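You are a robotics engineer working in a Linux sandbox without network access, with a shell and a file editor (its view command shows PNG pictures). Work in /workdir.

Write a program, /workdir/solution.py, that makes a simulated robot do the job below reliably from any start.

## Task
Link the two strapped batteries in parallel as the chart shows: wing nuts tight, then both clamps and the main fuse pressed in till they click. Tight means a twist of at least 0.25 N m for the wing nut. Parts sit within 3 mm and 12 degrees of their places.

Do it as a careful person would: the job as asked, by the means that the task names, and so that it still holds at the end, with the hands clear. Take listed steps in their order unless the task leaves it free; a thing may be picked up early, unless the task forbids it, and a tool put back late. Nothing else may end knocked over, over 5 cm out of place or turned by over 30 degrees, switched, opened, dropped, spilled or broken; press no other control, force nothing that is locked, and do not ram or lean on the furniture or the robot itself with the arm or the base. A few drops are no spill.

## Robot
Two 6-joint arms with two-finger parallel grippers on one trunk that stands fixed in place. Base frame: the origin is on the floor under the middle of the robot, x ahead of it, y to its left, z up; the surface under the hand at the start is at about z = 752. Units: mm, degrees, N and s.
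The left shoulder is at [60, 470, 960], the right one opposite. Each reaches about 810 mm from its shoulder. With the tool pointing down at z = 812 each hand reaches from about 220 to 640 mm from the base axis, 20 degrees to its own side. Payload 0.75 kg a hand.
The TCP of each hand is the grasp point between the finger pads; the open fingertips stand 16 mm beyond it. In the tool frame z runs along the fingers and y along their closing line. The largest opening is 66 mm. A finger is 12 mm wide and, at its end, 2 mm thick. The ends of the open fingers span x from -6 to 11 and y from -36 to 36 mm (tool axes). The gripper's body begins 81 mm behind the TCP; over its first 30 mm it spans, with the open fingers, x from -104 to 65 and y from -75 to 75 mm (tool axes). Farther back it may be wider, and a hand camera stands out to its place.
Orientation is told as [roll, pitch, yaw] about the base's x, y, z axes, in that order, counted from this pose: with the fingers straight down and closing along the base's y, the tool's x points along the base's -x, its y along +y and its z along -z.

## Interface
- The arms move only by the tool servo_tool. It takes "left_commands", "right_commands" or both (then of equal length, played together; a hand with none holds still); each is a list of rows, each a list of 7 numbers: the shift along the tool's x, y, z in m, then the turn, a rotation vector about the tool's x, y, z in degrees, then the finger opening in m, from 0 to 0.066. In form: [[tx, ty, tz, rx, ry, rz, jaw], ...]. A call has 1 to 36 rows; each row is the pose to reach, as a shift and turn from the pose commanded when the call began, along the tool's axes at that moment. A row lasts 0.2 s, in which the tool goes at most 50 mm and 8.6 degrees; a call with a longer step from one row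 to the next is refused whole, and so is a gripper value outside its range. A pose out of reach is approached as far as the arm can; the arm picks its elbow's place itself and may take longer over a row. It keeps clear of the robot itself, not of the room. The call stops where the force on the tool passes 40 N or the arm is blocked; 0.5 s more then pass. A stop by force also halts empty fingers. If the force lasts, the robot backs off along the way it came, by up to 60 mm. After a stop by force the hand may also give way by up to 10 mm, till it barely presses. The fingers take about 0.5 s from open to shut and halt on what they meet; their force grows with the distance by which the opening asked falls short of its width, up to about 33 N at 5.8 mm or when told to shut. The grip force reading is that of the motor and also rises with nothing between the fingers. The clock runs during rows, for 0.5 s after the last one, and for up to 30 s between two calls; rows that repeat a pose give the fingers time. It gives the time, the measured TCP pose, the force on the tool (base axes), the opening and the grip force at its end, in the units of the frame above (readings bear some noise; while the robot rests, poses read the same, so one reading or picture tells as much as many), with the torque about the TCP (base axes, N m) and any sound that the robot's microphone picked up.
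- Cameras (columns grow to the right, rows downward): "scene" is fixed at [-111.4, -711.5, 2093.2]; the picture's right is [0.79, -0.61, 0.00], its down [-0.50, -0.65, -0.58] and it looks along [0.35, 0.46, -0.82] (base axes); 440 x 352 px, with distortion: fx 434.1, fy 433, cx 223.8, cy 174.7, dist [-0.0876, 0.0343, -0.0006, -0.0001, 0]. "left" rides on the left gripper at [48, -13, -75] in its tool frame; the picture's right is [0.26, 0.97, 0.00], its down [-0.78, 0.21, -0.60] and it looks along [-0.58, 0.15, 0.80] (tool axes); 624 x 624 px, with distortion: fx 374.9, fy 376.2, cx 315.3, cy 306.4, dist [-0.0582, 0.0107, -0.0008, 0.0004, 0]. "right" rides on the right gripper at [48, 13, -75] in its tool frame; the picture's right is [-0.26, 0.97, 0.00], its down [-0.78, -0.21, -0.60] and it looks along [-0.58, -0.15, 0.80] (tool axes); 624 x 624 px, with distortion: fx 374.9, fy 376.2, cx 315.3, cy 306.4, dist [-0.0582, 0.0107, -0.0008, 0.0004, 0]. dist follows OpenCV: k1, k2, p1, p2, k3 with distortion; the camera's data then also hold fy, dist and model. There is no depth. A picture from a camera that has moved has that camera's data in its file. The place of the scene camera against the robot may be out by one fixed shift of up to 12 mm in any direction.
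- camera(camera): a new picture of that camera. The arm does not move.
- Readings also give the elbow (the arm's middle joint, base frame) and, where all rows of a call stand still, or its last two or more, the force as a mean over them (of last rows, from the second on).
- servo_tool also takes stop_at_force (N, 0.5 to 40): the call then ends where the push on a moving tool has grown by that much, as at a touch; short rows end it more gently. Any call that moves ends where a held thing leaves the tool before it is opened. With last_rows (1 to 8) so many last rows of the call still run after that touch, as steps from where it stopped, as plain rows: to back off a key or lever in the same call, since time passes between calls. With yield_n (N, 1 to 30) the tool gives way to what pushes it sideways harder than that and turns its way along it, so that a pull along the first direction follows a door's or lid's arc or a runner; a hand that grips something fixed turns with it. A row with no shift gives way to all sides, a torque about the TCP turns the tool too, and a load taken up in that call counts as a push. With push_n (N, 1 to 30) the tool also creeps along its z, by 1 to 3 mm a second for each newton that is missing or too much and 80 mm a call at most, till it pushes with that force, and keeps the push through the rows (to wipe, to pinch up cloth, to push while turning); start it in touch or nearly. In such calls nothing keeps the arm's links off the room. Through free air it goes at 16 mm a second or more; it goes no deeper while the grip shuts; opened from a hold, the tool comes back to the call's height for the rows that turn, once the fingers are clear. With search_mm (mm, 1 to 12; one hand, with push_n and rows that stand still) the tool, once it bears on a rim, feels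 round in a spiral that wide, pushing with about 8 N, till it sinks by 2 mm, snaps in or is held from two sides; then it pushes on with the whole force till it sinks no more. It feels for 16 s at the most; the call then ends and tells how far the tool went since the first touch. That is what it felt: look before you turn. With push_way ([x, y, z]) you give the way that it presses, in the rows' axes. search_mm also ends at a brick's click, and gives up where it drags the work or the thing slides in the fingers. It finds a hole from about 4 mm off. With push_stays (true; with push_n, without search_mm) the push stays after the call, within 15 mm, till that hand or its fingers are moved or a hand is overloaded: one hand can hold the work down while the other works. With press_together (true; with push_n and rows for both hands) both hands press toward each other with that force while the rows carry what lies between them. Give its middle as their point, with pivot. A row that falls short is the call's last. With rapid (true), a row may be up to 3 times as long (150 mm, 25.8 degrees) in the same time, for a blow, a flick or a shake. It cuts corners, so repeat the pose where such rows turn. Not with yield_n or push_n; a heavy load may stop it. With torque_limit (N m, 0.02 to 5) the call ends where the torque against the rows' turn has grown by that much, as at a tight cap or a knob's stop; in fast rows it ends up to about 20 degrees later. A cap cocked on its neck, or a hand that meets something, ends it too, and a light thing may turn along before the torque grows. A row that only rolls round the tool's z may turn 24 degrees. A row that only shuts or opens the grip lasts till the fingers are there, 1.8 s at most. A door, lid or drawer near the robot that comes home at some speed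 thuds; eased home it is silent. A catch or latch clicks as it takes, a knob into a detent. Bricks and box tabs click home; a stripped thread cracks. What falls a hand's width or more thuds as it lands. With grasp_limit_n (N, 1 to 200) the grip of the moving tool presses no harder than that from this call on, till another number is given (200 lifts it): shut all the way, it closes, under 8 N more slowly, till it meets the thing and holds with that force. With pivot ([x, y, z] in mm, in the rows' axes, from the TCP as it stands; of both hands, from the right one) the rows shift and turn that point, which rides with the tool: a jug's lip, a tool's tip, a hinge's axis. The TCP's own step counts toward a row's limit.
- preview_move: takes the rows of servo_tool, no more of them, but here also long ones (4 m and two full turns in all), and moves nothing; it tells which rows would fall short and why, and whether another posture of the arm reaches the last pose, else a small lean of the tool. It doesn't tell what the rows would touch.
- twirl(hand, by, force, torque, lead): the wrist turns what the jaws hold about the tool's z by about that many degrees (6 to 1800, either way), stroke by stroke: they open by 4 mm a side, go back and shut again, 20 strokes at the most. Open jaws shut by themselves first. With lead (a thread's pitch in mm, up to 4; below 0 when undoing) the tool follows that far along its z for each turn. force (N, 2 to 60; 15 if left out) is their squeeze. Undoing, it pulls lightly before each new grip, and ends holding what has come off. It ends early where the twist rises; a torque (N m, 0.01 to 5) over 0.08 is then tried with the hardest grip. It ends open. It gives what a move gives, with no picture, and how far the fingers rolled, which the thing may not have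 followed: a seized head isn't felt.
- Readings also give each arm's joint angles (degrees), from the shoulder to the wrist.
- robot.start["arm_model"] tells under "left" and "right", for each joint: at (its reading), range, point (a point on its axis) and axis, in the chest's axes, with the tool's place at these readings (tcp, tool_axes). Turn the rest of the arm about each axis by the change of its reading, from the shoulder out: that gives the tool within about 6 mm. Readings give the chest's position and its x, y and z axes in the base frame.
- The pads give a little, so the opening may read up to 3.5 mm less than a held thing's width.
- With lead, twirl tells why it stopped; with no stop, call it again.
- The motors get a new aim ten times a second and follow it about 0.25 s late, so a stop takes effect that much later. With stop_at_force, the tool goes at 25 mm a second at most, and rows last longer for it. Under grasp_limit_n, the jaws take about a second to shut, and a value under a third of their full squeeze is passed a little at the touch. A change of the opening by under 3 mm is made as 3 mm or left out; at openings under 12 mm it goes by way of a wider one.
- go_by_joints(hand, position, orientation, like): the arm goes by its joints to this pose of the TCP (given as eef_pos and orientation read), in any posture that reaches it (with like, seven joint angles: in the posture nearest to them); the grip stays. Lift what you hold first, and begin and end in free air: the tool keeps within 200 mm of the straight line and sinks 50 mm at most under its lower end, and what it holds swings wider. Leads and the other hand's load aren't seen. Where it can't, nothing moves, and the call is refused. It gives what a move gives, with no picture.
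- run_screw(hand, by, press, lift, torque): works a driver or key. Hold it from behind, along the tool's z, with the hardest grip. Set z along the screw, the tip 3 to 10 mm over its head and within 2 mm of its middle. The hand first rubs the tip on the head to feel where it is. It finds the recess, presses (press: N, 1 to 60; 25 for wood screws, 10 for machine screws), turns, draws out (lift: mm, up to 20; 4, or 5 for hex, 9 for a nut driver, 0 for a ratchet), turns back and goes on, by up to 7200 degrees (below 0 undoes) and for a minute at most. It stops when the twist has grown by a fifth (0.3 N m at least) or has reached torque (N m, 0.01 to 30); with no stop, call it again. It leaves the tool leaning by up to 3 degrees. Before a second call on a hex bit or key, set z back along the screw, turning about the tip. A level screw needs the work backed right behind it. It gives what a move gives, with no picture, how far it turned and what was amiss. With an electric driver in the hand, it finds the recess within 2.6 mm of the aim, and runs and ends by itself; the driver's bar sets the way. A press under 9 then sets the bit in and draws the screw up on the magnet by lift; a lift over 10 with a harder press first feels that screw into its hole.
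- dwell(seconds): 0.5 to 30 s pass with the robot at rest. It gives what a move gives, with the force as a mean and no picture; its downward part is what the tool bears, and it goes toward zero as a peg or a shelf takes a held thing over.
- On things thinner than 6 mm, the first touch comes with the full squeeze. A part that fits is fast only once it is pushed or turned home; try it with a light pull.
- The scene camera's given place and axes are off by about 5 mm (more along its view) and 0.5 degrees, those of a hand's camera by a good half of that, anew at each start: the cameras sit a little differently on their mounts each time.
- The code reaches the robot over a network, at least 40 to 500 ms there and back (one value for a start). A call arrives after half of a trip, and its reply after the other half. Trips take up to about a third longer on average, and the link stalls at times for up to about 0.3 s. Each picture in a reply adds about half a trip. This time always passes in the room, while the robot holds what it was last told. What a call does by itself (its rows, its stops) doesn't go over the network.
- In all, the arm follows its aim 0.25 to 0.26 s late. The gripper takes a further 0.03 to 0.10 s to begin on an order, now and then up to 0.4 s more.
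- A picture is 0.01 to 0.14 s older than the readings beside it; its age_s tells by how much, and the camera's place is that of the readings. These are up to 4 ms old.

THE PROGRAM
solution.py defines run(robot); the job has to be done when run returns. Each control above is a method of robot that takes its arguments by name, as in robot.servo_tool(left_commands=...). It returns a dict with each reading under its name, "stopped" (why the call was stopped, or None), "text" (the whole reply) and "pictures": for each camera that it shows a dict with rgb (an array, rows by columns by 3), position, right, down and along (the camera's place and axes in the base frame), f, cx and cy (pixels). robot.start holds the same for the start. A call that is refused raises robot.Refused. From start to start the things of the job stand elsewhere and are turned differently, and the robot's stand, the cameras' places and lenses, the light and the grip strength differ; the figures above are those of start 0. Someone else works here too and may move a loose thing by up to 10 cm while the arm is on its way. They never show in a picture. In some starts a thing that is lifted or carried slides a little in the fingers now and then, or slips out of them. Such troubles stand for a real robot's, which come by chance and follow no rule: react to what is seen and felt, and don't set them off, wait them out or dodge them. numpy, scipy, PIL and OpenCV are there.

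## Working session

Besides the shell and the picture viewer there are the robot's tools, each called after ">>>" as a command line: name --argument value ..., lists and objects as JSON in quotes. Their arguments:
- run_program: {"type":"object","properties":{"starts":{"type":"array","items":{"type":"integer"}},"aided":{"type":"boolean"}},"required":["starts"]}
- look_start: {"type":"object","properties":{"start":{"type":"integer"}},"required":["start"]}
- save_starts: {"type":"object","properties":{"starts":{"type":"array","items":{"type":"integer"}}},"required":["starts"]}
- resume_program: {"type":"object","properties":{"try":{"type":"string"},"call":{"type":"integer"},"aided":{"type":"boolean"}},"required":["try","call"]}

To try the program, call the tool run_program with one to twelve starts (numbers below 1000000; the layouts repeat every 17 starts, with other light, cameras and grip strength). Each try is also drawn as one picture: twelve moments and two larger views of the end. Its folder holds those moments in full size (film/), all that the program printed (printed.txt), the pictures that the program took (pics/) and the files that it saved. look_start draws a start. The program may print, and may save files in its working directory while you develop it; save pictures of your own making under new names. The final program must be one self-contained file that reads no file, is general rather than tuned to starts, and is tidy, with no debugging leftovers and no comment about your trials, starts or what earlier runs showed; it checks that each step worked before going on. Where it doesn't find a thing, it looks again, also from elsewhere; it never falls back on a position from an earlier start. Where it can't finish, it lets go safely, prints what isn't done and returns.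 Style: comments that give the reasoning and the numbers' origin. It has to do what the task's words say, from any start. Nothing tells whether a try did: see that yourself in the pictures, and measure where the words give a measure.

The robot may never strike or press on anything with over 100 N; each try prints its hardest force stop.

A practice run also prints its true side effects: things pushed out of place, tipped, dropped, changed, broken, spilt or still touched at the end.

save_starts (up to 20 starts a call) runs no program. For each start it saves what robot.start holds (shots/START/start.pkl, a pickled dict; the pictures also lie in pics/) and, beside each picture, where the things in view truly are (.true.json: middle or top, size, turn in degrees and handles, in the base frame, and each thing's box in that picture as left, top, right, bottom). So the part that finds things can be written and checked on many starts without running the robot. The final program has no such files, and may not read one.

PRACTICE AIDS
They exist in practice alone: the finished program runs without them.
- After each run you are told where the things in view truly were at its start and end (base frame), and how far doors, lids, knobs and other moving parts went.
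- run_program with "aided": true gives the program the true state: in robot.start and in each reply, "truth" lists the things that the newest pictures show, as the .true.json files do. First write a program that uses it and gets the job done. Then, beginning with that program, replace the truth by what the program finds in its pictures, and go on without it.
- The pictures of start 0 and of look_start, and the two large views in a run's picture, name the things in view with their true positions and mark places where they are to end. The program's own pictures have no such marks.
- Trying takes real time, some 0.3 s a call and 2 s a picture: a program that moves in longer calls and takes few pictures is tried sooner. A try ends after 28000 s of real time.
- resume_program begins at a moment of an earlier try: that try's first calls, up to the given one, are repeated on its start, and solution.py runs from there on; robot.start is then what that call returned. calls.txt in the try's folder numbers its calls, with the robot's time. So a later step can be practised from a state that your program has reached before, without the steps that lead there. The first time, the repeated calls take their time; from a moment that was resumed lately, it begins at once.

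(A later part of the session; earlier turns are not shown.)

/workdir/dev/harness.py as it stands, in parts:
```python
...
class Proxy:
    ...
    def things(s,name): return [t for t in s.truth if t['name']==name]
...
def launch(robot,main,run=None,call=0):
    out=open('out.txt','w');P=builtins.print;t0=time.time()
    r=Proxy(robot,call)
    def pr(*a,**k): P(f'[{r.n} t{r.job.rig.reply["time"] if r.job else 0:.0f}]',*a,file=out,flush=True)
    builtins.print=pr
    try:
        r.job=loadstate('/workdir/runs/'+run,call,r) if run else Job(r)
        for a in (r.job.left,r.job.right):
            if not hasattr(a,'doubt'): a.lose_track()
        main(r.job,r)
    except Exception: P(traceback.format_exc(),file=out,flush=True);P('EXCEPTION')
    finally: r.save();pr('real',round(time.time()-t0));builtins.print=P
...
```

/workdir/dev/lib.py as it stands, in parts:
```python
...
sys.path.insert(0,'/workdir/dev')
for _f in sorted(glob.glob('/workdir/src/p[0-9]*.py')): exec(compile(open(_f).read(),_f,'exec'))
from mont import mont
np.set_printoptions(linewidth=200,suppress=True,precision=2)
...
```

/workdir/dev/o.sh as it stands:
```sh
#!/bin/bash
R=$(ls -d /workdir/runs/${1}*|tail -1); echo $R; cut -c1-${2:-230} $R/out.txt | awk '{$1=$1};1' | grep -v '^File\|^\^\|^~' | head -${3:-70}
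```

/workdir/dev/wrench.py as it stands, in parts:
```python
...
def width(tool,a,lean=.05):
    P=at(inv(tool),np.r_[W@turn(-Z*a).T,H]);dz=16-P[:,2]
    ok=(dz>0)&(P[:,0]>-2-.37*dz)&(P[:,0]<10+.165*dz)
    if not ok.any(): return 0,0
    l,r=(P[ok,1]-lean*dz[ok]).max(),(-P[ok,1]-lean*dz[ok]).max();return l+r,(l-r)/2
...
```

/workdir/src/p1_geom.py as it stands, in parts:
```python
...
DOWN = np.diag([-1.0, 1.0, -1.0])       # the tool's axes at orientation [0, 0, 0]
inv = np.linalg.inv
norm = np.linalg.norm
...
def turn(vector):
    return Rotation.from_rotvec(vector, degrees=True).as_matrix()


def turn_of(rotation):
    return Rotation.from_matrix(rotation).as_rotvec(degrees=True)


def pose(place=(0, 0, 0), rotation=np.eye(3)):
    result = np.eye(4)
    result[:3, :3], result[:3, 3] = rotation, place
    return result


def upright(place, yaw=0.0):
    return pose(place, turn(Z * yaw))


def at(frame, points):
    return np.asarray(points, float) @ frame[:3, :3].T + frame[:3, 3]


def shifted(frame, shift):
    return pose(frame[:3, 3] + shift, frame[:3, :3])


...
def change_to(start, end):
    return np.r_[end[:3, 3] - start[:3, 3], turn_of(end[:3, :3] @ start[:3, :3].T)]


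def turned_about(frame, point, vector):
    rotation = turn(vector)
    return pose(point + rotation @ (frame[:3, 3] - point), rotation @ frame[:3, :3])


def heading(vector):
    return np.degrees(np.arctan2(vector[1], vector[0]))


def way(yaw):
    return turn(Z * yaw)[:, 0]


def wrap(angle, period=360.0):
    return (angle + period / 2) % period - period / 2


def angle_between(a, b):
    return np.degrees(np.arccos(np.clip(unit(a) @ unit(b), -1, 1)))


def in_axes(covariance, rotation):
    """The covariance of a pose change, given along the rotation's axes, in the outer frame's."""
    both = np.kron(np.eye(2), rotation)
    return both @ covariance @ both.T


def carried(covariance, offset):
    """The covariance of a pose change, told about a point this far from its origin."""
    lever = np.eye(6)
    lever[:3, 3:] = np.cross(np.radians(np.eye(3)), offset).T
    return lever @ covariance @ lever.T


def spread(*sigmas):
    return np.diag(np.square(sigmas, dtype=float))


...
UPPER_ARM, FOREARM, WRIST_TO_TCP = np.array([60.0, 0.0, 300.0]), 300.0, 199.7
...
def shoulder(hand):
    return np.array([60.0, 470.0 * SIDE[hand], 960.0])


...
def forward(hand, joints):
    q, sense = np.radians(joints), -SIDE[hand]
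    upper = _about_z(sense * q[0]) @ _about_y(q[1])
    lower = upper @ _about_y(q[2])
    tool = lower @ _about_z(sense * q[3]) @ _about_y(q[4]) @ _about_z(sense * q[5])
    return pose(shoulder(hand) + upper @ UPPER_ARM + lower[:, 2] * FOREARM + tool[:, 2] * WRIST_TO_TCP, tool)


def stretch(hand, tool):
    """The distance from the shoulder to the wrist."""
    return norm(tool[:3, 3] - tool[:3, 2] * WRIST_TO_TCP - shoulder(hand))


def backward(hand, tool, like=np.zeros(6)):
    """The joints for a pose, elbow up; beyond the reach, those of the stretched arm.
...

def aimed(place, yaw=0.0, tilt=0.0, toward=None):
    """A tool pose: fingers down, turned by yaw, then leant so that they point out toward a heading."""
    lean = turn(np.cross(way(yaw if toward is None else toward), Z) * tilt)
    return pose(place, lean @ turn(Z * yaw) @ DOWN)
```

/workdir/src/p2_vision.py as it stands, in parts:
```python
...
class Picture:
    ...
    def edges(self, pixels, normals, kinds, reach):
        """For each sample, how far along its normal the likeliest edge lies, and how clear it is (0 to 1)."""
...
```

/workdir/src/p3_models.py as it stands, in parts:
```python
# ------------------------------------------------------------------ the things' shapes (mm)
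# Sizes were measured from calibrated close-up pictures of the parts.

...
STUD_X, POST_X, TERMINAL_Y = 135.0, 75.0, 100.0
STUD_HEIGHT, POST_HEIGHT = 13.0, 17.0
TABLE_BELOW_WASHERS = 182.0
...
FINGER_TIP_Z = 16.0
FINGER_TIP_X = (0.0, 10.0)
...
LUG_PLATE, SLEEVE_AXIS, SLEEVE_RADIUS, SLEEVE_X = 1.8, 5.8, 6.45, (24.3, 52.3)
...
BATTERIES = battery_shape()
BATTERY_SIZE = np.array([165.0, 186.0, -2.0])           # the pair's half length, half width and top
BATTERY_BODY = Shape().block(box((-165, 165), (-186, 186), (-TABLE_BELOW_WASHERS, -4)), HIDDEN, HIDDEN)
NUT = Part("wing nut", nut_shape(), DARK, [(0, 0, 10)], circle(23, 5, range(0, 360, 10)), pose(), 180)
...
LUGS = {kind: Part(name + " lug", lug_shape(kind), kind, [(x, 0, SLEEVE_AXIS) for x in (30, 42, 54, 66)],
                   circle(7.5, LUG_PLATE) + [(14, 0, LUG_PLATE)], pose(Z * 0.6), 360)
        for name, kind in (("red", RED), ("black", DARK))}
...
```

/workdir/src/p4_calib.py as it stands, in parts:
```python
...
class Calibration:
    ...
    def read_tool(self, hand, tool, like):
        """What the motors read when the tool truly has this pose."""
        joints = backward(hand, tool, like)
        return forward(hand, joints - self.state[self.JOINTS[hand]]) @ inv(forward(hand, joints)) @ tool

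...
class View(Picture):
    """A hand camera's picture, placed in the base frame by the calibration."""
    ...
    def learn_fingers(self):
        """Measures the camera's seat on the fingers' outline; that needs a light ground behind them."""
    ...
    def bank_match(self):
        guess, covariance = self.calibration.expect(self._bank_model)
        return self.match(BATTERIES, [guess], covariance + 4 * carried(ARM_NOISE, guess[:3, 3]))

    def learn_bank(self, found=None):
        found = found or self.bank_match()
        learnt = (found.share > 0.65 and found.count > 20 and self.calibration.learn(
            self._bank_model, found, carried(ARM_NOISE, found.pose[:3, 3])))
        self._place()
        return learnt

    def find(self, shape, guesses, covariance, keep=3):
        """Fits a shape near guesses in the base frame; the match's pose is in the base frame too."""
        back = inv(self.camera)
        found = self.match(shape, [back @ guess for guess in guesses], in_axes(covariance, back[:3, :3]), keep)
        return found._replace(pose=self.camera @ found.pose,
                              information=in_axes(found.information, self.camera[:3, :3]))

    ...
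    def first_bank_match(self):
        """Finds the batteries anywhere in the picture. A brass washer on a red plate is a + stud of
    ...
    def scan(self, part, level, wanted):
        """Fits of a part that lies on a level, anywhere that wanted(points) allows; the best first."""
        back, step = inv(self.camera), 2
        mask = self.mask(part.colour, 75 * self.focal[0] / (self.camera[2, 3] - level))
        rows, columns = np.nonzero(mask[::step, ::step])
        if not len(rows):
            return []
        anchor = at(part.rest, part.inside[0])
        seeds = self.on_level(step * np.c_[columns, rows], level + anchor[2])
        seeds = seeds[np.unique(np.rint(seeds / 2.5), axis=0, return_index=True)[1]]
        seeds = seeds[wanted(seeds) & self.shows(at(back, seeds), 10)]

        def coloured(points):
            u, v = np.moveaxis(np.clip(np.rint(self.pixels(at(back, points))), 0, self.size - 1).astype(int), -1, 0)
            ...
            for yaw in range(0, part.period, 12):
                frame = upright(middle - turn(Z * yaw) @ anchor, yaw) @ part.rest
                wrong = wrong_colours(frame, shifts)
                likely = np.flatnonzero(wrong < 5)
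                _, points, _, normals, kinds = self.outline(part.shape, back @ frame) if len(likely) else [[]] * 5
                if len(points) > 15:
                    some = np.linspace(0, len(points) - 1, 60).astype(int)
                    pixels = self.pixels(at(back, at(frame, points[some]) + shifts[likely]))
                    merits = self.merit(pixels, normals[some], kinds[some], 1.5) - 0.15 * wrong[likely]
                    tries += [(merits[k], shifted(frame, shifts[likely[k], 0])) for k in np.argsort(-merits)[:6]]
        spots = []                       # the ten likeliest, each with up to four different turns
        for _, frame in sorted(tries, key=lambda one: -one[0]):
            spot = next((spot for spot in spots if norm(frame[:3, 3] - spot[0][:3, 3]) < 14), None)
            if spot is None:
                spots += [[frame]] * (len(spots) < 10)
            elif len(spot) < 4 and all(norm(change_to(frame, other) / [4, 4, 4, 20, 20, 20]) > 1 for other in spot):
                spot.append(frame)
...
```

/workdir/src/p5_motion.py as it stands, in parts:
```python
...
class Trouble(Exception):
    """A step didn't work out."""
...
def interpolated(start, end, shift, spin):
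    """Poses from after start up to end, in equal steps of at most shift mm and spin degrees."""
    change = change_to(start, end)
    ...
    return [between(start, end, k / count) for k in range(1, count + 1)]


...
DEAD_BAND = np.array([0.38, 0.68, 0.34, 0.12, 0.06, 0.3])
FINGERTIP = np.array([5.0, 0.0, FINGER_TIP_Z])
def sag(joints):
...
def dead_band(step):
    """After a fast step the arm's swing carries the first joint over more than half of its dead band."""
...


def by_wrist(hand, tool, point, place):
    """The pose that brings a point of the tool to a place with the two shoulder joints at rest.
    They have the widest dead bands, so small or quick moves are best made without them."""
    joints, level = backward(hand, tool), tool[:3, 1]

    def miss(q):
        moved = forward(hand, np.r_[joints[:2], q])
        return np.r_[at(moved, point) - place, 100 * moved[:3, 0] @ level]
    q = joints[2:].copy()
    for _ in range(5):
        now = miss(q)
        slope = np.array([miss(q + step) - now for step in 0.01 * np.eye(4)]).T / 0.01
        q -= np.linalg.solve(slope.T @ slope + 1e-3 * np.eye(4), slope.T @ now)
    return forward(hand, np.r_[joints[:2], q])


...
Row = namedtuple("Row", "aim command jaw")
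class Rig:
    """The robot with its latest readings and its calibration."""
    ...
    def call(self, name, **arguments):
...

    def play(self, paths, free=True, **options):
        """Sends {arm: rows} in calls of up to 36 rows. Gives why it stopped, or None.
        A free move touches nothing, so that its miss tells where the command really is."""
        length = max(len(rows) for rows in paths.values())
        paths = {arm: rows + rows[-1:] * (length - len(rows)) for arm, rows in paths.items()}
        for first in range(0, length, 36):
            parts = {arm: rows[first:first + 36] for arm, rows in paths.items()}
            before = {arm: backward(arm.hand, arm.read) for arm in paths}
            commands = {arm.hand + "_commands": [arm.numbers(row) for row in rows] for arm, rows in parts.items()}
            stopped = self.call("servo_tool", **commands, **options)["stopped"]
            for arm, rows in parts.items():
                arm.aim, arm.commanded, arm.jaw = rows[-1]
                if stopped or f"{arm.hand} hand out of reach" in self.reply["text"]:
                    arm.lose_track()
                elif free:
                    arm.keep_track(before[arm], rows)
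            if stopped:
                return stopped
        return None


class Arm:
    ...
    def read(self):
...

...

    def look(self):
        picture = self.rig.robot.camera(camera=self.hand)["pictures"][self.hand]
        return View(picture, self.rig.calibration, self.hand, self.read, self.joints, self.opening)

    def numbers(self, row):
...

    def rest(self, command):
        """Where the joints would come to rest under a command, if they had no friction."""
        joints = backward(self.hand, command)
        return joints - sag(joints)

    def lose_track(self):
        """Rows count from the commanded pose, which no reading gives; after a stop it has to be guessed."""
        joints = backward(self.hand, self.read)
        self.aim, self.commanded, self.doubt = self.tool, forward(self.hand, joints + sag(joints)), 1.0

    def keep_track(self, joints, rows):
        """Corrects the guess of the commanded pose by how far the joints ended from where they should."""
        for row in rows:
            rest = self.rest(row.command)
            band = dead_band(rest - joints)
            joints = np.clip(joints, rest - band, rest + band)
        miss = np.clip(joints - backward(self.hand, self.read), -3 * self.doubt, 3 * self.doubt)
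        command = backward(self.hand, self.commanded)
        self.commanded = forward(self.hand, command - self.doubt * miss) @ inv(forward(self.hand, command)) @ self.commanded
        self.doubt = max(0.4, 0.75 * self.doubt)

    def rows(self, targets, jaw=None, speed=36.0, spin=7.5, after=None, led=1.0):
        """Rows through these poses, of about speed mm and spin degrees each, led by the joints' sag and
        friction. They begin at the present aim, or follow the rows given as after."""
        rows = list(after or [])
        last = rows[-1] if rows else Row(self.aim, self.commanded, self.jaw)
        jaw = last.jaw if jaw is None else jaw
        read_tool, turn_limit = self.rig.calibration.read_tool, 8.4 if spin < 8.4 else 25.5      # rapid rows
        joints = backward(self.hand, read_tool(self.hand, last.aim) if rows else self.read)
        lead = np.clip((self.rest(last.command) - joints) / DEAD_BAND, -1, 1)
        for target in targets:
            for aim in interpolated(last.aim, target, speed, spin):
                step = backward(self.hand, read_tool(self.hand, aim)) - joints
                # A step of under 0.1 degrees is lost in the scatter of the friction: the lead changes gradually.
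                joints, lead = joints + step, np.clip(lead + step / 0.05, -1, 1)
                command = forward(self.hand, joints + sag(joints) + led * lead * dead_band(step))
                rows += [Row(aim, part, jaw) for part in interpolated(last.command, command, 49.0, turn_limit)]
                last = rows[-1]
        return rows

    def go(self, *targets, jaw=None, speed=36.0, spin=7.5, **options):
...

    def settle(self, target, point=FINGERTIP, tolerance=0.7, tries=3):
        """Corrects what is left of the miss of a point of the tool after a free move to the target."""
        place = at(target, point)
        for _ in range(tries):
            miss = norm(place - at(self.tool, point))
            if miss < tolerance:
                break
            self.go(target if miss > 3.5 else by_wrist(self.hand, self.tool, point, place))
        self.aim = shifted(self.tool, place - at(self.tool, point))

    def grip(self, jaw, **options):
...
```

```bash
cd /workdir; python - <<'E'
def sub(f,a,b,n=1):
    s=open(f).read();assert s.count(a)>=1,(f,a);open(f,'w').write(s.replace(a,b))
f='src/p1_geom.py'
s=open(f).read();i=s.index('def aimed(')
s=s[:i]+'''def aimed(place, yaw=0.0, tilt=0.0, lean=0.0, point=(0, 0, 0)):
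    """A tool pose with a point of the tool at a place. The fingers point down and close across the
    heading yaw; tilt swings them out along that heading, and lean to its left."""
    rotation = turn(Z * yaw) @ turn(X * lean) @ turn(-Y * tilt) @ DOWN
    return pose(place - rotation @ point, rotation)


def levelled(frame):
    return upright(frame[:3, 3], heading(frame[:3, 0]))
'''
open(f,'w').write(s)
f='src/p4_calib.py'
sub(f,'''        back, step = inv(self.camera), 2
        mask = self.mask(part.colour, 75 * self.focal[0] / (self.camera[2, 3] - level))
''','''        back, step = inv(self.camera), 2
        scale = self.focal[0] / max(self.camera[2, 3] - level, 120)          # px per mm, roughly
        mask = self.mask(part.colour, 75 * scale)
''')
sub(f,"kinds[some], 1.5) - 0.15","kinds[some], max(1.5, round(scale))) - 0.15")
f='src/p5_motion.py'
sub(f,'''    joints, level = backward(hand, tool), tool[:3, 1]
''','''    level = tool[:3, 1]
''')
sub(f,'def by_wrist(hand, tool, point, place):','def by_wrist(hand, tool, joints, point, place):')
sub(f,'    q = joints[2:].copy()\n','    joints = backward(hand, tool, joints)\n    q = joints[2:].copy()\n')
sub(f,'by_wrist(self.hand, self.tool, point, place)','by_wrist(self.hand, self.tool, self.joints, point, place)')
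sub(f,'before = {arm: backward(arm.hand, arm.read) for arm in paths}','before = {arm: arm.solve(arm.read) for arm in paths}')
sub(f,'''    def look(self):
        picture = self.rig.robot.camera(camera=self.hand)["pictures"][self.hand]
        return View(picture, self.rig.calibration, self.hand, self.read, self.joints, self.opening)
''','''    def solve(self, tool):
        return backward(self.hand, tool, self.joints)

    def look(self):
        # The soft arm swings on after a move, and a picture is older than the pose that comes with it.
        self.rig.call("dwell", seconds=0.5)
        picture = self.rig.robot.camera(camera=self.hand)["pictures"][self.hand]
        return View(picture, self.rig.calibration, self.hand, self.joints, self.opening)
''')
sub(f,'''    def rest(self, command):
        """Where the joints would come to rest under a command, if they had no friction."""
        joints = backward(self.hand, command)
''','''    def rest(self, command, like):
        """Where the joints would come to rest under a command, if they had no friction."""
        joints = backward(self.hand, command, like)
''')
sub(f,'''        joints = backward(self.hand, self.read)
        self.aim, self.commanded''','''        joints = self.solve(self.read)
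        self.aim, self.commanded''')
sub(f,'rest = self.rest(row.command)','rest = self.rest(row.command, joints)')
sub(f,'''        miss = np.clip(joints - backward(self.hand, self.read), -3 * self.doubt, 3 * self.doubt)
        command = backward(self.hand, self.commanded)
        self.commanded = forward(self.hand, command - self.doubt * miss) @ inv(forward(self.hand, command)) @ self.commanded
''','''        miss = np.clip(joints - backward(self.hand, self.read, joints), -3 * self.doubt, 3 * self.doubt)
        command = backward(self.hand, self.commanded, joints)
        self.commanded = (forward(self.hand, command - self.doubt * miss) @ inv(forward(self.hand, command))
                          @ self.commanded)
''')
s=open(f).read();i=s.index('    def rows(');j=s.index('    def go(')
s=s[:i]+'''    def rows(self, targets, jaw=None, speed=36.0, spin=7.5):
        """Rows from the present aim through these poses, of about speed mm and spin degrees each, led by
        the joints' sag and friction."""
        rows, last = [], Row(self.aim, self.commanded, self.jaw)
        jaw = last.jaw if jaw is None else jaw
        joints = self.solve(self.read)
        lead = np.clip((self.rest(last.command, joints) - joints) / DEAD_BAND, -1, 1)
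        for target in targets:
            for aim in interpolated(last.aim, target, speed, spin):
                step = backward(self.hand, self.rig.calibration.read_tool(self.hand, aim, joints), joints) - joints
                # A step of under 0.1 degrees is lost in the scatter of the friction: the lead changes gradually.
                joints, lead = joints + step, np.clip(lead + step / 0.05, -1, 1)
                command = forward(self.hand, joints + sag(joints) + lead * dead_band(step))
                rows += [Row(aim, part, jaw) for part in interpolated(last.command, command, 49.0, 8.4)]
                last = rows[-1]
        return rows

'''+s[j:]
open(f,'w').write(s)
f='src/p3_models.py'
sub(f,'''BATTERY_SIZE = np.array([165.0, 186.0, -2.0])           # the pair's half length, half width and top
''','')
E
cat > src/p6_job.py <<'E'


# ------------------------------------------------------------------ finding and picking

# The corners of the gripper's body (tool frame): the rail, the block opposite the camera, the camera,
# the fingers' roots and the wrist. The points halfway between them stand for its edges.
BODY = np.concatenate([box((-17, 17), (-75, 75), (-75, -98)), box((-105,), (-22, 22), (-98,)),
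                       box((-115,), (-22, 22), (-120, -150)), box((55,), (-25, 25), (-73,)),
                       box((65,), (-25, 25), (-83, -110)), box((-28, 28), (-45, 45), (-50,)),
                       box((-35, 35), (-35, 35), (-200,))])
BODY = np.unique((BODY[:, None] + BODY).reshape(-1, 3) / 2, axis=0)

# Boxes to keep the body off (batteries' frame): the table, the batteries, their ridge, the chart, the posts.
OBSTACLES = np.array([[(-900, -900, -400), (900, 900, -TABLE_BELOW_WASHERS)], [(-165, -186, -400), (165, 186, -2)],
                      [(-40, -186, -400), (40, 186, 11)], [(225, -215, -400), (600, 215, 300)]]
                     + [[(x - 8, y - 8, -400), (x + 8, y + 8, POST_HEIGHT)]
                        for x in (POST_X, -POST_X) for y in (TERMINAL_Y, -TERMINAL_Y)], float)

EASY_STRETCH = 580.0        # beyond it the robot's own solver trails the rows
TRAVEL_HEIGHT = 85.0        # of the TCP over the washers; a link that hangs from it clears the posts


class Bench:
    """The two arms at the table: calibration, searching and picking."""

    def __init__(self, robot):
        self.rig = Rig(robot)
        self.left, self.right = self.rig.left, self.rig.right
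        self.fitted = []                 # (shape, pose in the batteries' frame) of what sits on them

    @property
    def bank(self):
        return self.rig.calibration.bank()

    @property
    def table(self):
        return self.bank[2, 3] - TABLE_BELOW_WASHERS

    def look(self, arm):
        view = arm.look()
        view.screens += [(shape, inv(view.camera) @ self.bank @ frame, margin)
                         for shape, frame, margin in [(BATTERY_BODY, pose(), 0.0)] + self.fitted]
        return view

    # -------------------------------------------------------------- getting about

    def within_reach(self, arm, tool):
        """The pose, drawn in toward the shoulder as far as an easy stretch needs."""
        wrist = at(tool, -Z * WRIST_TO_TCP) - shoulder(arm.hand)
        excess = norm(wrist[:2]) - np.sqrt(EASY_STRETCH ** 2 - wrist[2] ** 2)
        return shifted(tool, -way(heading(wrist)) * max(excess, 0))

    def raised(self, arm, tool):
        return self.within_reach(arm, shifted(tool, Z * max(self.bank[2, 3] + TRAVEL_HEIGHT - tool[2, 3], 0)))

    def gap(self, tool):
        """How far the gripper's body stays from the fixed things."""
        points = at(inv(self.bank) @ tool, BODY)[:, None]
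        beyond = np.maximum(OBSTACLES[:, 0] - points, points - OBSTACLES[:, 1])
        return (norm(np.maximum(beyond, 0), axis=-1) + np.minimum(beyond.max(-1), 0)).min()

    def travel(self, arm, target, jaw=None, speed=36.0):
        """Goes straight to a pose if the way is open, else up, across and down."""
        way_there = interpolated(arm.aim, target, 15, 8)
        tips = at(inv(self.bank), [at(tool, FINGERTIP) for tool in way_there])
        low = (abs(tips[:, :2]) < OBSTACLES[1, 1, :2] + 40).all(1) & (tips[:, 2] < TRAVEL_HEIGHT - 25)
        if low.any() or min(self.gap(tool) for tool in way_there) < 15:
            self.move(arm, self.raised(arm, arm.aim), self.raised(arm, target), target, jaw=jaw, speed=speed)
        else:
            self.move(arm, target, jaw=jaw, speed=speed)

    def move(self, arm, *targets, **options):
        stopped = arm.go(*targets, **options)
        if stopped:
            raise Trouble(f"the {arm.hand} arm was stopped: {stopped}")

    def park_pose(self, arm):
        return aimed(np.array([330, 430 * arm.side, 1070.0]))

    def park(self, arm):
        self.travel(arm, self.park_pose(arm))

    def strain(self, arm, tool):
        """How awkward a pose is: 1 is about the most that still works well."""
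        joints = backward(arm.hand, tool)
        # A wrist that is nearly straight rolls wildly for a small turn; one bent backward has passed that.
        bend = joints[4] if abs(joints[3]) < 60 else abs(joints[4])
        excess = np.array([(stretch(arm.hand, tool) - 555) / 35, (35 - bend) / 20, (bend - 105) / 15,
                           (abs(joints[5]) - 130) / 35, (25 - self.gap(tool)) / 20])
        return (np.maximum(excess, 0) ** 4).sum()

    # -------------------------------------------------------------- calibration

    def calibrate(self):
        arms = self.left, self.right
        self.rig.play({arm: arm.rows([self.park_pose(arm)], jaw=66) for arm in arms})
        for arm in arms:
            for shift in (0 * X, 90 * X, 90 * Y * arm.side, 160 * X - 80 * Z):
                self.move(arm, shifted(self.park_pose(arm), shift))
                if arm.look().learn_fingers():
                    break
        for arm in arms:
            self.first_sight(arm)
            side, learnt = arm.side, 0
            # Widely different turns of the hand tell the joints' errors apart.
            for place, yaw, tilt, lean in (((-150, 110, 130), -70, 0, 0), ((-170, 90, 90), 50, 15, 0),
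                                           ((0, 130, 90), -10, 27, -14), ((-160, 100, 70), -15, 5, 0)):
                tool = aimed(at(self.bank, np.array(place) * [1, side, 1]), yaw * side, tilt, lean * side)
                self.move(arm, self.within_reach(arm, tool))
                view = arm.look()
                learnt += view.learn_bank(view.bank_match()) or view.learn_bank(view.first_bank_match())
            note("calibrated", arm.hand, learnt, self.rig.calibration.state[Calibration.JOINTS[arm.hand]], self.rig.calibration.state[Calibration.MOUNT[arm.hand]], self.bank[:3, 3])
            if learnt < 2:
                raise Trouble(f"the {arm.hand} camera could not be calibrated")
            self.move(arm, self.park_pose(arm))

    def first_sight(self, arm):
        """Looks for the batteries from places along the table's front."""
        for shift in (70, 0, 140, -50):
            self.move(arm, self.within_reach(arm, aimed(np.array([285, self.bank[1, 3] + shift * arm.side, 1115]),
                                                        -20 * arm.side, 12)))
            view = arm.look()
            found = view.first_bank_match()
            note("first", found.share, found.count)
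            if found.count > 200 and view.learn_bank(found):
                return
        raise Trouble("the batteries were not found")

    # -------------------------------------------------------------- searching

    def on_table(self, arm, points):
        """Which points lie on this arm's part of the table, off the batteries."""
        local = at(inv(self.bank), points)
        return ((abs(local[:, :2]) > OBSTACLES[1, 1, :2]).any(1) & (local[:, 1] * arm.side > -60)
                & (norm(points[:, :2] - shoulder(arm.hand)[:2], axis=1) < 760) & (points[:, 0] > 150))

    def viewpoints(self, arm):
        """The open fingers hide two wedges of each picture, so the places overlap."""
        middle = (self.bank[1, 3] + (186 + 660) * arm.side) / 2
        for x, aside, z, tilt in ((340, -50, 1040, -15), (400, -130, 1030, -15), (340, 40, 1040, -15),
                                  (520, -20, 1000, 0), (520, -110, 1000, 0), (270, -130, 1030, -20)):
            yield self.within_reach(arm, aimed(np.array([x, middle + aside * arm.side, z]), 0, tilt))

    def sightings(self, arm, part, level, suits=lambda found: True):
        """Poses at which the part seems to lie on the table, looking from one place after another."""
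        for viewpoint in self.viewpoints(arm):
            self.travel(arm, viewpoint, jaw=66)
            fits = self.look(arm).scan(part, level, lambda points: self.on_table(arm, points))
            note("scan", part.name, [(round(fit.share, 2), fit.pose[:2, 3].round()) for fit in fits[:4]])
            yield from (levelled(fit.pose) for fit in fits if fit.share > 0.42 and suits(fit.pose))

    def find_again(self, arm, part, found):
        """The part's pose from close by. It may have been moved by 100 mm since it was seen."""
        view = self.look(arm)
        anchor = at(found, part.inside[0])
        for radius in (15, 130):
            fits = view.scan(part, found[2, 3] - part.rest[2, 3], lambda points: norm(points - anchor, axis=1) < radius)
            note("again", part.name, radius, [(round(fit.share, 2), change_to(found, fit.pose).round(1)) for fit in fits[:2]])
            for fit in fits:
                turned = wrap(heading(fit.pose[:3, 0]) - heading(found[:3, 0]), part.period)
                if fit.share > 0.45 and abs(turned) <= 90:
                    return upright(fit.pose[:3, 3], heading(found[:3, 0]) + turned)
        return None

    def close_in(self, arm, part, found, choose, jaw):
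        """Brings the open hand 60 mm over a part that lies level. Gives the part's pose and the hold."""
        for attempt in range(3):
            hold = choose(found)
            self.travel(arm, self.within_reach(arm, shifted(found @ hold, Z * 60)), jaw)
            seen = self.find_again(arm, part, found)
            if seen is None or norm(change_to(found, seen)) < 20:
                return seen, hold
            found = seen
        return None, None

    def take(self, arm, part, found, hold, width):
        """Comes down on a part, shuts the fingers and lifts it. Gives its pose in the tool, or None."""
        self.move(arm, shifted(found @ hold, Z * 22), speed=15)
        fit = self.look(arm).find(part.shape, [found], spread(1.5, 1.5, 1.5, 0.7, 0.7, 2.5))
        note("take", fit.share, fit.count, change_to(found, fit.pose))
        if fit.share < 0.4:
            return None
        grasp = fit.pose @ hold
        self.move(arm, shifted(grasp, Z * 12), grasp, speed=7)
        arm.settle(grasp, tolerance=1.2)
        held = inv(arm.tool) @ fit.pose
        note("at grasp", change_to(grasp, arm.tool), arm.joints, arm.force)
        arm.grip(0)
        note("opening", arm.opening)
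        if width[0] < arm.opening < width[1] and not arm.go(shifted(arm.aim, Z * 24), speed=8):
            held = self.in_hand(arm, part, self.look(arm), held * 1)
            if held is not None:
                return held
        self.let_go(arm, grasp)
        return None

    def in_hand(self, arm, part, view, held, doubt=1.5):
        """Measures a held part's pose in the tool anew; it may have slid. None if it isn't there."""
        for size in (doubt, 3 * doubt):
            covariance = in_axes(spread(*size * np.array([1, 1, 1, 1.5, 3, 1.5])), view.tool[:3, :3])
            fit = view.find(part.shape, [view.tool @ held], covariance)
            note("held", round(fit.share, 2), int(fit.count), change_to(held, inv(view.tool) @ fit.pose), arm.opening)
            if fit.share > 0.5 and arm.opening > 5:
                view.screens.append((part.shape, inv(view.camera) @ fit.pose, 1.0))
                return inv(view.tool) @ fit.pose
        return None

    def let_go(self, arm, where, extra=14.0):
        """Opens the fingers at a pose and rises from it."""
        arm.go(where, speed=10, free=False)
        arm.grip(min(arm.opening + extra, 66))
        arm.go(self.within_reach(arm, shifted(arm.aim, Z * 45)), speed=15)

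    def near(self, view, point):
        """The batteries' pose as it shows about a point of them. Measured in the same picture as a held
        part, it is free of what the calibration leaves over."""
        bank = self.bank
        fit = view.find(BATTERIES, [bank], carried(spread(1.2, 1.2, 1.2, 0.3, 0.3, 0.4), bank[:3, 3] - at(bank, point)))
        note("near", round(fit.share, 2), int(fit.count), at(fit.pose, point) - at(bank, point))
        return fit.pose if fit.share > 0.5 and fit.count > 12 else bank
E
cat > src/p7_links.py <<'E'


# ------------------------------------------------------------------ the links
# A link is stiff: its rings lie as far apart as the studs, and each lug points 28 degrees off the line
# between them. No arm reaches both batteries' far studs, so each arm fits the ring on its own side.

LUG_SPLAY = 28.0
LINK_SWING = -8.6           # the free ring comes down 30 mm beside its stud, short of the post
LUG_GRIP = np.array([25.0, 0.0, SLEEVE_AXIS])           # close to the ring, which then levers little
PAD = np.array([4.0, 0.0, 12.0])


def stud(arm, end):
    """A stud on this arm's side, in the batteries' frame; end is -1 for + (near) and 1 for - (far)."""
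    return np.array([end * STUD_X, arm.side * TERMINAL_Y, 0.0])


class Links(Bench):
    def lug_hold(self, arm, found, goal):
        """The hold on a lug that suits both where it lies and where it goes."""
        def hold(tilt, lean):
            # The pad's lower corner stays 1 mm over the ground; the more tilt, the higher the pad's middle.
            tool = aimed(LUG_GRIP, 0, tilt, lean, PAD)
            lowest = at(tool, box(FINGER_TIP_X, (-9, 9), (FINGER_TIP_Z,)))[:, 2].min()
            return shifted(tool, Z * (0.3 - lowest))
        options = [(tilt, lean) for tilt in range(10, 53, 3) for lean in (0, -5, 5, -10, 10)]
        return hold(*min(options, key=lambda option: (
            self.strain(arm, found @ hold(*option)) + self.strain(arm, shifted(goal, Z * 12) @ hold(*option))
            + (option[1] / 15) ** 2 + (option[0] / 100) ** 2)))

    def fit_link(self, colour, first, second, end):
        lug = LUGS[colour]
        chord = heading(self.bank[:3, 1] * second.side)
        goal = upright(at(self.bank, stud(first, end)), chord + LINK_SWING + LUG_SPLAY)
        self.first_ring(first, lug, goal, stud(first, end))
        self.park(first)
        self.second_ring(second, lug, goal, chord, stud(second, end))
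        self.park(second)

    def first_ring(self, arm, lug, goal, place):
        def points_right_way(found):
            return angle_between(found[:3, 0], goal[:3, 0]) < 85
        for found in self.sightings(arm, lug, self.table, points_right_way):
            found, hold = self.close_in(arm, lug, found, lambda found: self.lug_hold(arm, found, goal), 30)
            held = None if found is None else self.take(arm, lug, found, hold, (7, 15))
            if held is not None:
                break
        else:
            raise Trouble(f"the {lug.name} was not picked up")
        self.travel(arm, self.within_reach(arm, shifted(goal, Z * 60) @ inv(held)), speed=25)
        self.thread_ring(arm, lug, held, goal, place)

    def second_ring(self, arm, lug, first, chord, place):
        goal = upright(at(self.bank, place), chord + 180 - LUG_SPLAY)
        found = turned_about(goal, first[:3, 3], Z * LINK_SWING)
        hold = self.lug_hold(arm, found, goal)
        self.travel(arm, self.within_reach(arm, shifted(found @ hold, Z * 50)), 30)
        guesses = [turned_about(found, first[:3, 3], Z * swing) for swing in (-6, -3, 0, 3, 6)]
        fit = self.look(arm).find(lug.shape, guesses, spread(4, 3, 2, 3, 3, 4))
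        note("second", fit.share, fit.count, change_to(found, fit.pose))
        held = self.take(arm, lug, levelled(fit.pose), hold, (7, 15))
        self.thread_ring(arm, lug, held, goal, place)

    def thread_ring(self, arm, lug, held, goal, place):
        """Lowers a held ring over a stud. The hole has 0.6 mm of play, about what the arm can aim for, so
        the ring is rubbed round on the stud's top under a light press until the camera sees it sink."""
        def tool(height, aside=0 * Z):
            return pose(target + Z * height + aside, goal[:3, :3]) @ inv(held)
        target = goal[:3, 3]
        self.move(arm, tool(STUD_HEIGHT + 9), speed=12)
        for attempt in range(8):
            view = self.look(arm)
            held = self.in_hand(arm, lug, view, held)
            if held is None:
                raise Trouble(f"the {lug.name} slipped out")
            target = at(self.near(view, place), place)
            off = at(view.tool @ held, 0 * Z) - target
            note("ring", off, turn_of(view.tool[:3, :3] @ held[:3, :3] @ goal[:3, :3].T), arm.joints, stretch(arm.hand, arm.tool))
            if off[2] < STUD_HEIGHT - 1.5 and norm(off[:2]) < 2.5:
                break
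            self.move(arm, tool(STUD_HEIGHT + 4), speed=6)
            arm.settle(tool(STUD_HEIGHT + 4), held[:3, 3])
            rubs = [tool(STUD_HEIGHT - 3.5, way(angle) * (1.5 + 0.3 * attempt)) for angle in range(0, 361, 60)]
            arm.go(tool(STUD_HEIGHT - 2.5), *rubs, tool(STUD_HEIGHT - 4), speed=4, free=False)
        else:
            raise Trouble(f"the {lug.name} would not go over its stud")
        self.let_go(arm, tool(1.0))
E
cat >> dev/lib.py <<'E'
def note(*a): print(*[np.round(x,2) if isinstance(x,(float,np.floating)) else x for x in a])
np.set_printoptions(legacy='1.25')
Job=[globals()[n] for n in('Job','Nuts','Links','Bench') if n in globals()][0]
E
sed -i 's/^from mont import mont/from mont import mont/' dev/lib.py
python - <<'E'
s=open('/workdir/dev/lib.py').read()
s=s.replace("for _f in sorted(glob.glob('/workdir/src/p[0-9]*.py')): exec(compile(open(_f).read(),_f,'exec'))","for _f in sorted(glob.glob('/workdir/src/p[0-9]*.py'),key=lambda f:int(os.path.basename(f)[1:].split('_')[0])): exec(compile(open(_f).read(),_f,'exec'))")
open('/workdir/dev/lib.py','w').write(s)
s=open('/workdir/dev/harness.py').read()
s=s.replace("""        for a in (r.job.left,r.job.right):
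            if not hasattr(a,'doubt'): a.lose_track()
""","        r.job.__class__=Job\n")
open('/workdir/dev/harness.py','w').write(s)
E
cat > dev/e25.py <<'E'
def main(job,r):
    job.calibrate();print('== red')
    job.fit_link(RED,job.right,job.left,-1);print('== black')
    job.fit_link(DARK,job.left,job.right,1);print('== done')
E
dev/use.sh e25; cd dev; python -c "
from harness import *
print(Job,len(BODY))"
```

```text
<class 'lib.Links'> 389
```

>>> run_program --starts '[0,2,16,14]' --aided true

```text
start 0: the program ran to its end; ended at 194 s after 154 calls; force stops 0; side effects: none; picture: runs/040_start0/film.png
truly, at the start (base frame, mm): red ring lug middle [266.0, -259.0, 746.0], turned -95.0 degrees; red ring lug middle [331.0, -409.0, 746.0], turned 141.0 degrees; black ring lug middle [315.0, 541.0, 746.0], turned -69.0 degrees; black ring lug middle [296.0, 379.0, 746.0], turned 55.0 degrees; wing nut middle [365.0, -215.0, 751.0], turned -33.0 degrees; wing nut middle [363.0, -319.0, 751.0], turned 14.0 degrees; red push-on clamp middle [630.0, -429.0, 752.0], turned 174.0 degrees; wing nut middle [411.0, 356.0, 751.0], turned -22.0 degrees; wing nut middle [363.0, 401.0, 751.0], turned 5.0 degrees; black push-on clamp middle [607.0, 566.0, 752.0], turned 5.0 degrees; main fuse middle [583.0, 501.0, 759.0], turned -3.0 degrees; red link middle [275.0, -344.0, 745.0]
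truly, at the end (base frame, mm): red ring lug middle [275.0, 152.0, 929.0], turned -118.0 degrees; red ring lug middle [275.0, -11.0, 929.0], turned 118.0 degrees; black ring lug middle [564.0, 151.0, 929.0], turned -62.0 degrees; black ring lug middle [564.0, -12.0, 929.0], turned 62.0 degrees; wing nut middle [365.0, -215.0, 751.0], turned -33.0 degrees; wing nut middle [363.0, -319.0, 751.0], turned 14.0 degrees; red push-on clamp middle [630.0, -429.0, 752.0], turned 174.0 degrees; wing nut middle [363.0, 401.0, 751.0], turned 5.0 degrees; black push-on clamp middle [607.0, 566.0, 752.0], turned 5.0 degrees; main fuse middle [583.0, 501.0, 759.0], turned -3.0 degrees; black feed middle [497.0, 467.0, 745.0]; red feed middle [491.0, -332.0, 745.0]; red link middle [250.0, 71.0, 924.0]; fuse rest middle [583.0, 499.0, 746.0], turned -3.0 degrees

start 2: the program ran to its end; ended at 227 s after 145 calls; force stops 0; side effects: none; picture: runs/040_start2/film.png
truly, at the start (base frame, mm): red ring lug middle [364.0, -407.0, 746.0], turned -104.0 degrees; red ring lug middle [404.0, -566.0, 746.0], turned 132.0 degrees; black ring lug middle [324.0, 412.0, 746.0], turned -53.0 degrees; black ring lug middle [350.0, 251.0, 746.0], turned 71.0 degrees; wing nut middle [431.0, -415.0, 751.0], turned 30.0 degrees; wing nut middle [289.0, -345.0, 751.0], turned 38.0 degrees; red push-on clamp middle [634.0, -577.0, 752.0], turned -180.0 degrees; wing nut middle [482.0, 190.0, 751.0], turned -2.0 degrees; wing nut middle [409.0, 189.0, 751.0], turned -13.0 degrees; black push-on clamp middle [620.0, 457.0, 752.0], turned -8.0 degrees; main fuse middle [568.0, 318.0, 759.0], turned -5.0 degrees
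truly, at the end (base frame, mm): red ring lug middle [325.0, 2.0, 929.0], turned -118.0 degrees; red ring lug middle [325.0, -161.0, 929.0], turned 118.0 degrees; black ring lug middle [324.0, 412.0, 746.0], turned -53.0 degrees; black ring lug middle [350.0, 251.0, 746.0], turned 71.0 degrees; wing nut middle [431.0, -415.0, 751.0], turned 30.0 degrees; wing nut middle [289.0, -345.0, 751.0], turned 38.0 degrees; red push-on clamp middle [634.0, -577.0, 752.0], turned -180.0 degrees; wing nut middle [482.0, 190.0, 751.0], turned -2.0 degrees; wing nut middle [409.0, 189.0, 751.0], turned -13.0 degrees; black push-on clamp middle [620.0, 457.0, 752.0], turned -8.0 degrees; main fuse middle [568.0, 318.0, 759.0], turned -5.0 degrees; black link middle [362.0, 336.0, 745.0]; red link middle [300.0, -80.0, 924.0]; red feed middle [519.0, -477.0, 745.0]; black feed middle [537.0, 342.0, 745.0]; fuse rest middle [567.0, 316.0, 746.0], turned -5.0 degrees
EXCEPTION

start 16: the program ran to its end; ended at 271 s after 190 calls; force stops 0; side effects: none; picture: runs/040_start16/film.png
truly, at the start (base frame, mm): red ring lug middle [290.0, -340.0, 746.0], turned -120.0 degrees; red ring lug middle [284.0, -503.0, 746.0], turned 115.0 degrees; black ring lug middle [337.0, 461.0, 746.0], turned -77.0 degrees; black ring lug middle [294.0, 304.0, 746.0], turned 47.0 degrees; wing nut middle [379.0, -304.0, 751.0], turned -31.0 degrees; wing nut middle [295.0, -418.0, 751.0], turned 30.0 degrees; red push-on clamp middle [621.0, -500.0, 752.0], turned 180.0 degrees; wing nut middle [428.0, 278.0, 751.0], turned -14.0 degrees; wing nut middle [397.0, 334.0, 751.0], turned -5.0 degrees; main fuse middle [588.0, 402.0, 759.0], turned 28.0 degrees; black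 link middle [340.0, 375.0, 745.0]
truly, at the end (base frame, mm): red ring lug middle [276.0, 52.0, 929.0], turned -118.0 degrees; red ring lug middle [276.0, -111.0, 929.0], turned 118.0 degrees; black ring lug middle [565.0, 51.0, 929.0], turned -62.0 degrees; black ring lug middle [565.0, -112.0, 929.0], turned 62.0 degrees; wing nut middle [379.0, -304.0, 751.0], turned -31.0 degrees; wing nut middle [295.0, -418.0, 751.0], turned 30.0 degrees; red push-on clamp middle [621.0, -500.0, 752.0], turned 180.0 degrees; wing nut middle [428.0, 278.0, 751.0], turned -14.0 degrees; wing nut middle [397.0, 334.0, 751.0], turned -5.0 degrees; black push-on clamp middle [553.0, 475.0, 752.0], turned -4.0 degrees; main fuse middle [588.0, 402.0, 759.0], turned 28.0 degrees; red feed middle [485.0, -421.0, 745.0]; black feed middle [475.0, 368.0, 745.0]; fuse rest middle [589.0, 400.0, 746.0], turned 28.0 degrees; red link middle [250.0, -30.0, 924.0]

start 14: the program ran to its end; ended at 77 s after 58 calls; force stops 0; side effects: none; picture: runs/040_start14/film.png
truly, at the start (base frame, mm): red ring lug middle [332.0, -189.0, 746.0], turned -106.0 degrees; red ring lug middle [366.0, -349.0, 746.0], turned 130.0 degrees; black ring lug middle [311.0, 579.0, 746.0], turned -52.0 degrees; black ring lug middle [340.0, 418.0, 746.0], turned 72.0 degrees; wing nut middle [389.0, -151.0, 751.0], turned 22.0 degrees; wing nut middle [450.0, -172.0, 751.0], turned 13.0 degrees; red push-on clamp middle [686.0, -364.0, 752.0], turned 174.0 degrees; wing nut middle [480.0, 425.0, 751.0], turned 22.0 degrees; black push-on clamp middle [606.0, 629.0, 752.0], turned -6.0 degrees
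truly, at the end (base frame, mm): red ring lug middle [360.0, -214.0, 746.0], turned -110.0 degrees; red ring lug middle [383.0, -376.0, 746.0], turned 126.0 degrees; black ring lug middle [311.0, 579.0, 746.0], turned -52.0 degrees; black ring lug middle [340.0, 418.0, 746.0], turned 72.0 degrees; wing nut middle [389.0, -151.0, 751.0], turned 22.0 degrees; wing nut middle [450.0, -172.0, 751.0], turned 13.0 degrees; red push-on clamp middle [686.0, -364.0, 752.0], turned 174.0 degrees; wing nut middle [480.0, 425.0, 751.0], turned 22.0 degrees; wing nut middle [423.0, 476.0, 751.0], turned -5.0 degrees; black push-on clamp middle [606.0, 629.0, 752.0], turned -6.0 degrees; main fuse middle [569.0, 535.0, 759.0], turned -8.0 degrees; red link middle [346.0, -298.0, 745.0]; red feed middle [543.0, -277.0, 745.0]; black link middle [351.0, 503.0, 745.0]; black feed middle [527.0, 523.0, 745.0]; fuse rest middle [568.0, 533.0, 746.0], turned -8.0 degrees
EXCEPTION
```

```bash
cd /workdir; dev/o.sh 040_start0 200 100
```

```text
/workdir/runs/040_start0
[10 t11] first 0.9 381.05
[22 t26] calibrated left 4 [ 0.01 -0.01 -0.06 -3.05 1.17 1.76] [-1.36 -0.17 2.7 0.02 -0.06 -0.14] [421.08 79.19 922.23]
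[26 t32] first 0.89 345.62
[38 t48] calibrated right 4 [ 0.66 0.58 -0.64 -0.43 -0.16 2.62] [-2.45 -0.01 2.76 -0. -0.19 0.15] [417.28 73.56 920.56]
[39 t51] == red
[42 t53] scan red lug [(0.85, array([ 268., -234.])), (0.82, array([ 349., -420.])), (0.25, array([ 616., -243.])), (-0.09, array([ 456., -241.]))]
[45 t60] again red lug 15 [(0.68, array([ 1.6, 1.7, 2.7, 0.4, -0.1, 0.4])), (0.32, array([-6.5, 6.6, 1.1, 0.1, 0.7, -1.6]))]
[48 t64] take 0.65 76.28 [ 0.02 -0.47 0.81 0.08 0.01 -0.05]
[50 t66] at grasp [-0.95 -0.1 -0.24 0.01 0.41 0.37] [ 8.1 20.3 132.3 13.3 35.6 -146.8] [-5.1 -0.5 4.7]
[51 t67] opening 12.7
[54 t70] held 0.76 66 [-0.72 0.59 -0.56 -0.29 0.57 -0.16] 12.7
[58 t78] held 0.83 73 [-0. -0.01 -0.87 -0.64 2.07 -0.05] 12.7
[58 t78] near 0.63 65 [ 1.96 -1.27 -0.13]
[58 t78] ring [ 1.02 0.75 23.24] [-1.71 -0.27 -0.27] [ 61.5 26.7 71.6 8.8 74.2 -51.7] 525.29
[65 t85] held 0.78 67 [-0.51 0.11 -1.91 -0.09 5.6 0.3 ] 12.7
[65 t85] near 0.64 59 [ 1.84 -1.18 0.16]
[65 t85] ring [-0.87 0.46 10.56] [-5.24 -1.63 -0.78] [ 61.1 25.9 75.9 10.3 69.5 -52.8] 513.6
[72 t98] second 0.83 99.29 [ 2.54 0.76 0.71 2.91 -1.92 -0.43]
[75 t100] take 0.71 84.08 [ 0.15 -0.18 -0.38 0.34 -0. -0.4 ]
[76 t102] at grasp [ 0.06 -0.18 0.41 -0.22 -0.07 0.03] [ 47.8 9.9 101.3 13.5 66.2 -84.5] [2. 1.1 6.8]
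[77 t103] opening 12.9
[80 t105] held 0.73 72 [-0.39 -0.39 -1.29 1.35 3.01 -2.29] 12.9
[83 t107] held 0.76 76 [ 0.03 -0.02 -0.17 0.15 0.16 0.02] 12.9
[83 t107] near 0.6 41 [1.2 1.98 0.21]
[83 t107] ring [-0.31 -1.41 22.49] [0.34 0.21 0.01] [ 49.9 2.8 106.6 15.8 63.6 -76. ] 408.64
[88 t113] held 0.75 75 [ 0.03 0.05 -0.19 0. 0.29 0.12] 12.9
[88 t113] near 0.6 39 [1.42 2.1 1.11]
[88 t113] ring [-0.77 0.02 8.95] [ 0.07 -0.3 0.07] [ 49.8 3. 109. 16.3 60.4 -76.9] 398.68
[92 t120] == black
[95 t122] scan black lug [(0.81, array([303., 565.])), (0.72, array([280., 364.])), (0.17, array([567., 377.])), (-0.06, array([457., 398.]))]
[98 t128] again black lug 15 [(0.54, array([ 0.5, -1. , 2.5, 0.1, 0.3, 0.5]))]
[101 t132] take 0.72 85.35 [-0. 0.38 0.25 -0.06 -0.01 0.04]
[103 t134] at grasp [-0.3 -0.08 -0.01 0.03 0.16 -0.12] [ -32.9 19.4 139.3 45.6 31.9 -140.7] [-1. -2.6 1. ]
[104 t135] opening 12.7
[107 t137] held 0.78 67 [-1.28 0.03 -0.33 0.59 0.23 0.4 ] 12.7
[111 t146] held 0.73 63 [ 0.07 -0.03 -0.49 0.34 1.13 0.68] 12.7
[111 t146] near 0.56 19 [0.55 1.83 0.89]
[111 t146] ring [ 0.36 -0.88 19.11] [ 0.91 0.26 -0.6 ] [ 26.8 38.3 54.2 18.4 69.9 -47.2] 563.8
[118 t153] held 0.69 60 [-0.31 0.01 -0.47 -0.28 1.55 0.25] 12.7
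[118 t153] near 0.47 16 [0.34 2. 1.33]
[118 t153] ring [ 1.6 0.73 12.22] [ 1.63 0.07 -0.11] [ 26.6 37.8 56.8 19.1 67. -47.6] 558.99
[123 t159] held 0.76 65 [-0.35 0.02 -0.77 0.15 2.19 -0.02] 12.7
[123 t159] near 0.51 18 [0.37 2.17 1.27]
[123 t159] ring [-0.2 -1.05 9.26] [1.99 0.86 0.22] [ 26.1 36.7 59.6 20.9 64.6 -48.7] 552.92
[130 t170] second 0.43 27.36 [-3.36 -4.32 -0.63 2.85 -1.86 2.15]
[133 t172] take 0.61 71.75 [ 4.3 4.86 0.6 -2.14 0.51 -0.95]
[136 t175] at grasp [-0.09 -0.09 -0.38 0.29 -0.2 -0.08] [ 41.1 38.5 65.8 16.1 33.2 -25.8] [1.1 0.4 4.7]
[137 t176] opening 10.8
[140 t178] held 0.78 62 [-0.6 0.34 -0.19 0.32 0.89 0.83] 10.8
[143 t181] held 0.86 68 [ 0.04 0.05 -0.04 -0.2 0.1 -0.2 ] 10.8
[143 t181] near 0.74 89 [ 0.57 -1.3 -0.48]
[143 t181] ring [-1.96 -0.03 22.05] [-0.19 0.16 0.31] [ 36.6 42.1 56.3 29. 41.4 -43.2] 561.02
[150 t188] held 0.86 68 [-0.04 -0.06 0.11 -0.17 -0.09 0.01] 10.8
[150 t188] near 0.71 46 [ 0.25 -1.55 -0.36]
[150 t188] ring [0.63 0.55 9.43] [-0. -0.2 0.05] [ 36.7 42.8 57.5 29.7 39.1 -44.4] 558.53
[154 t194] == done
[154 t194] real 273
```

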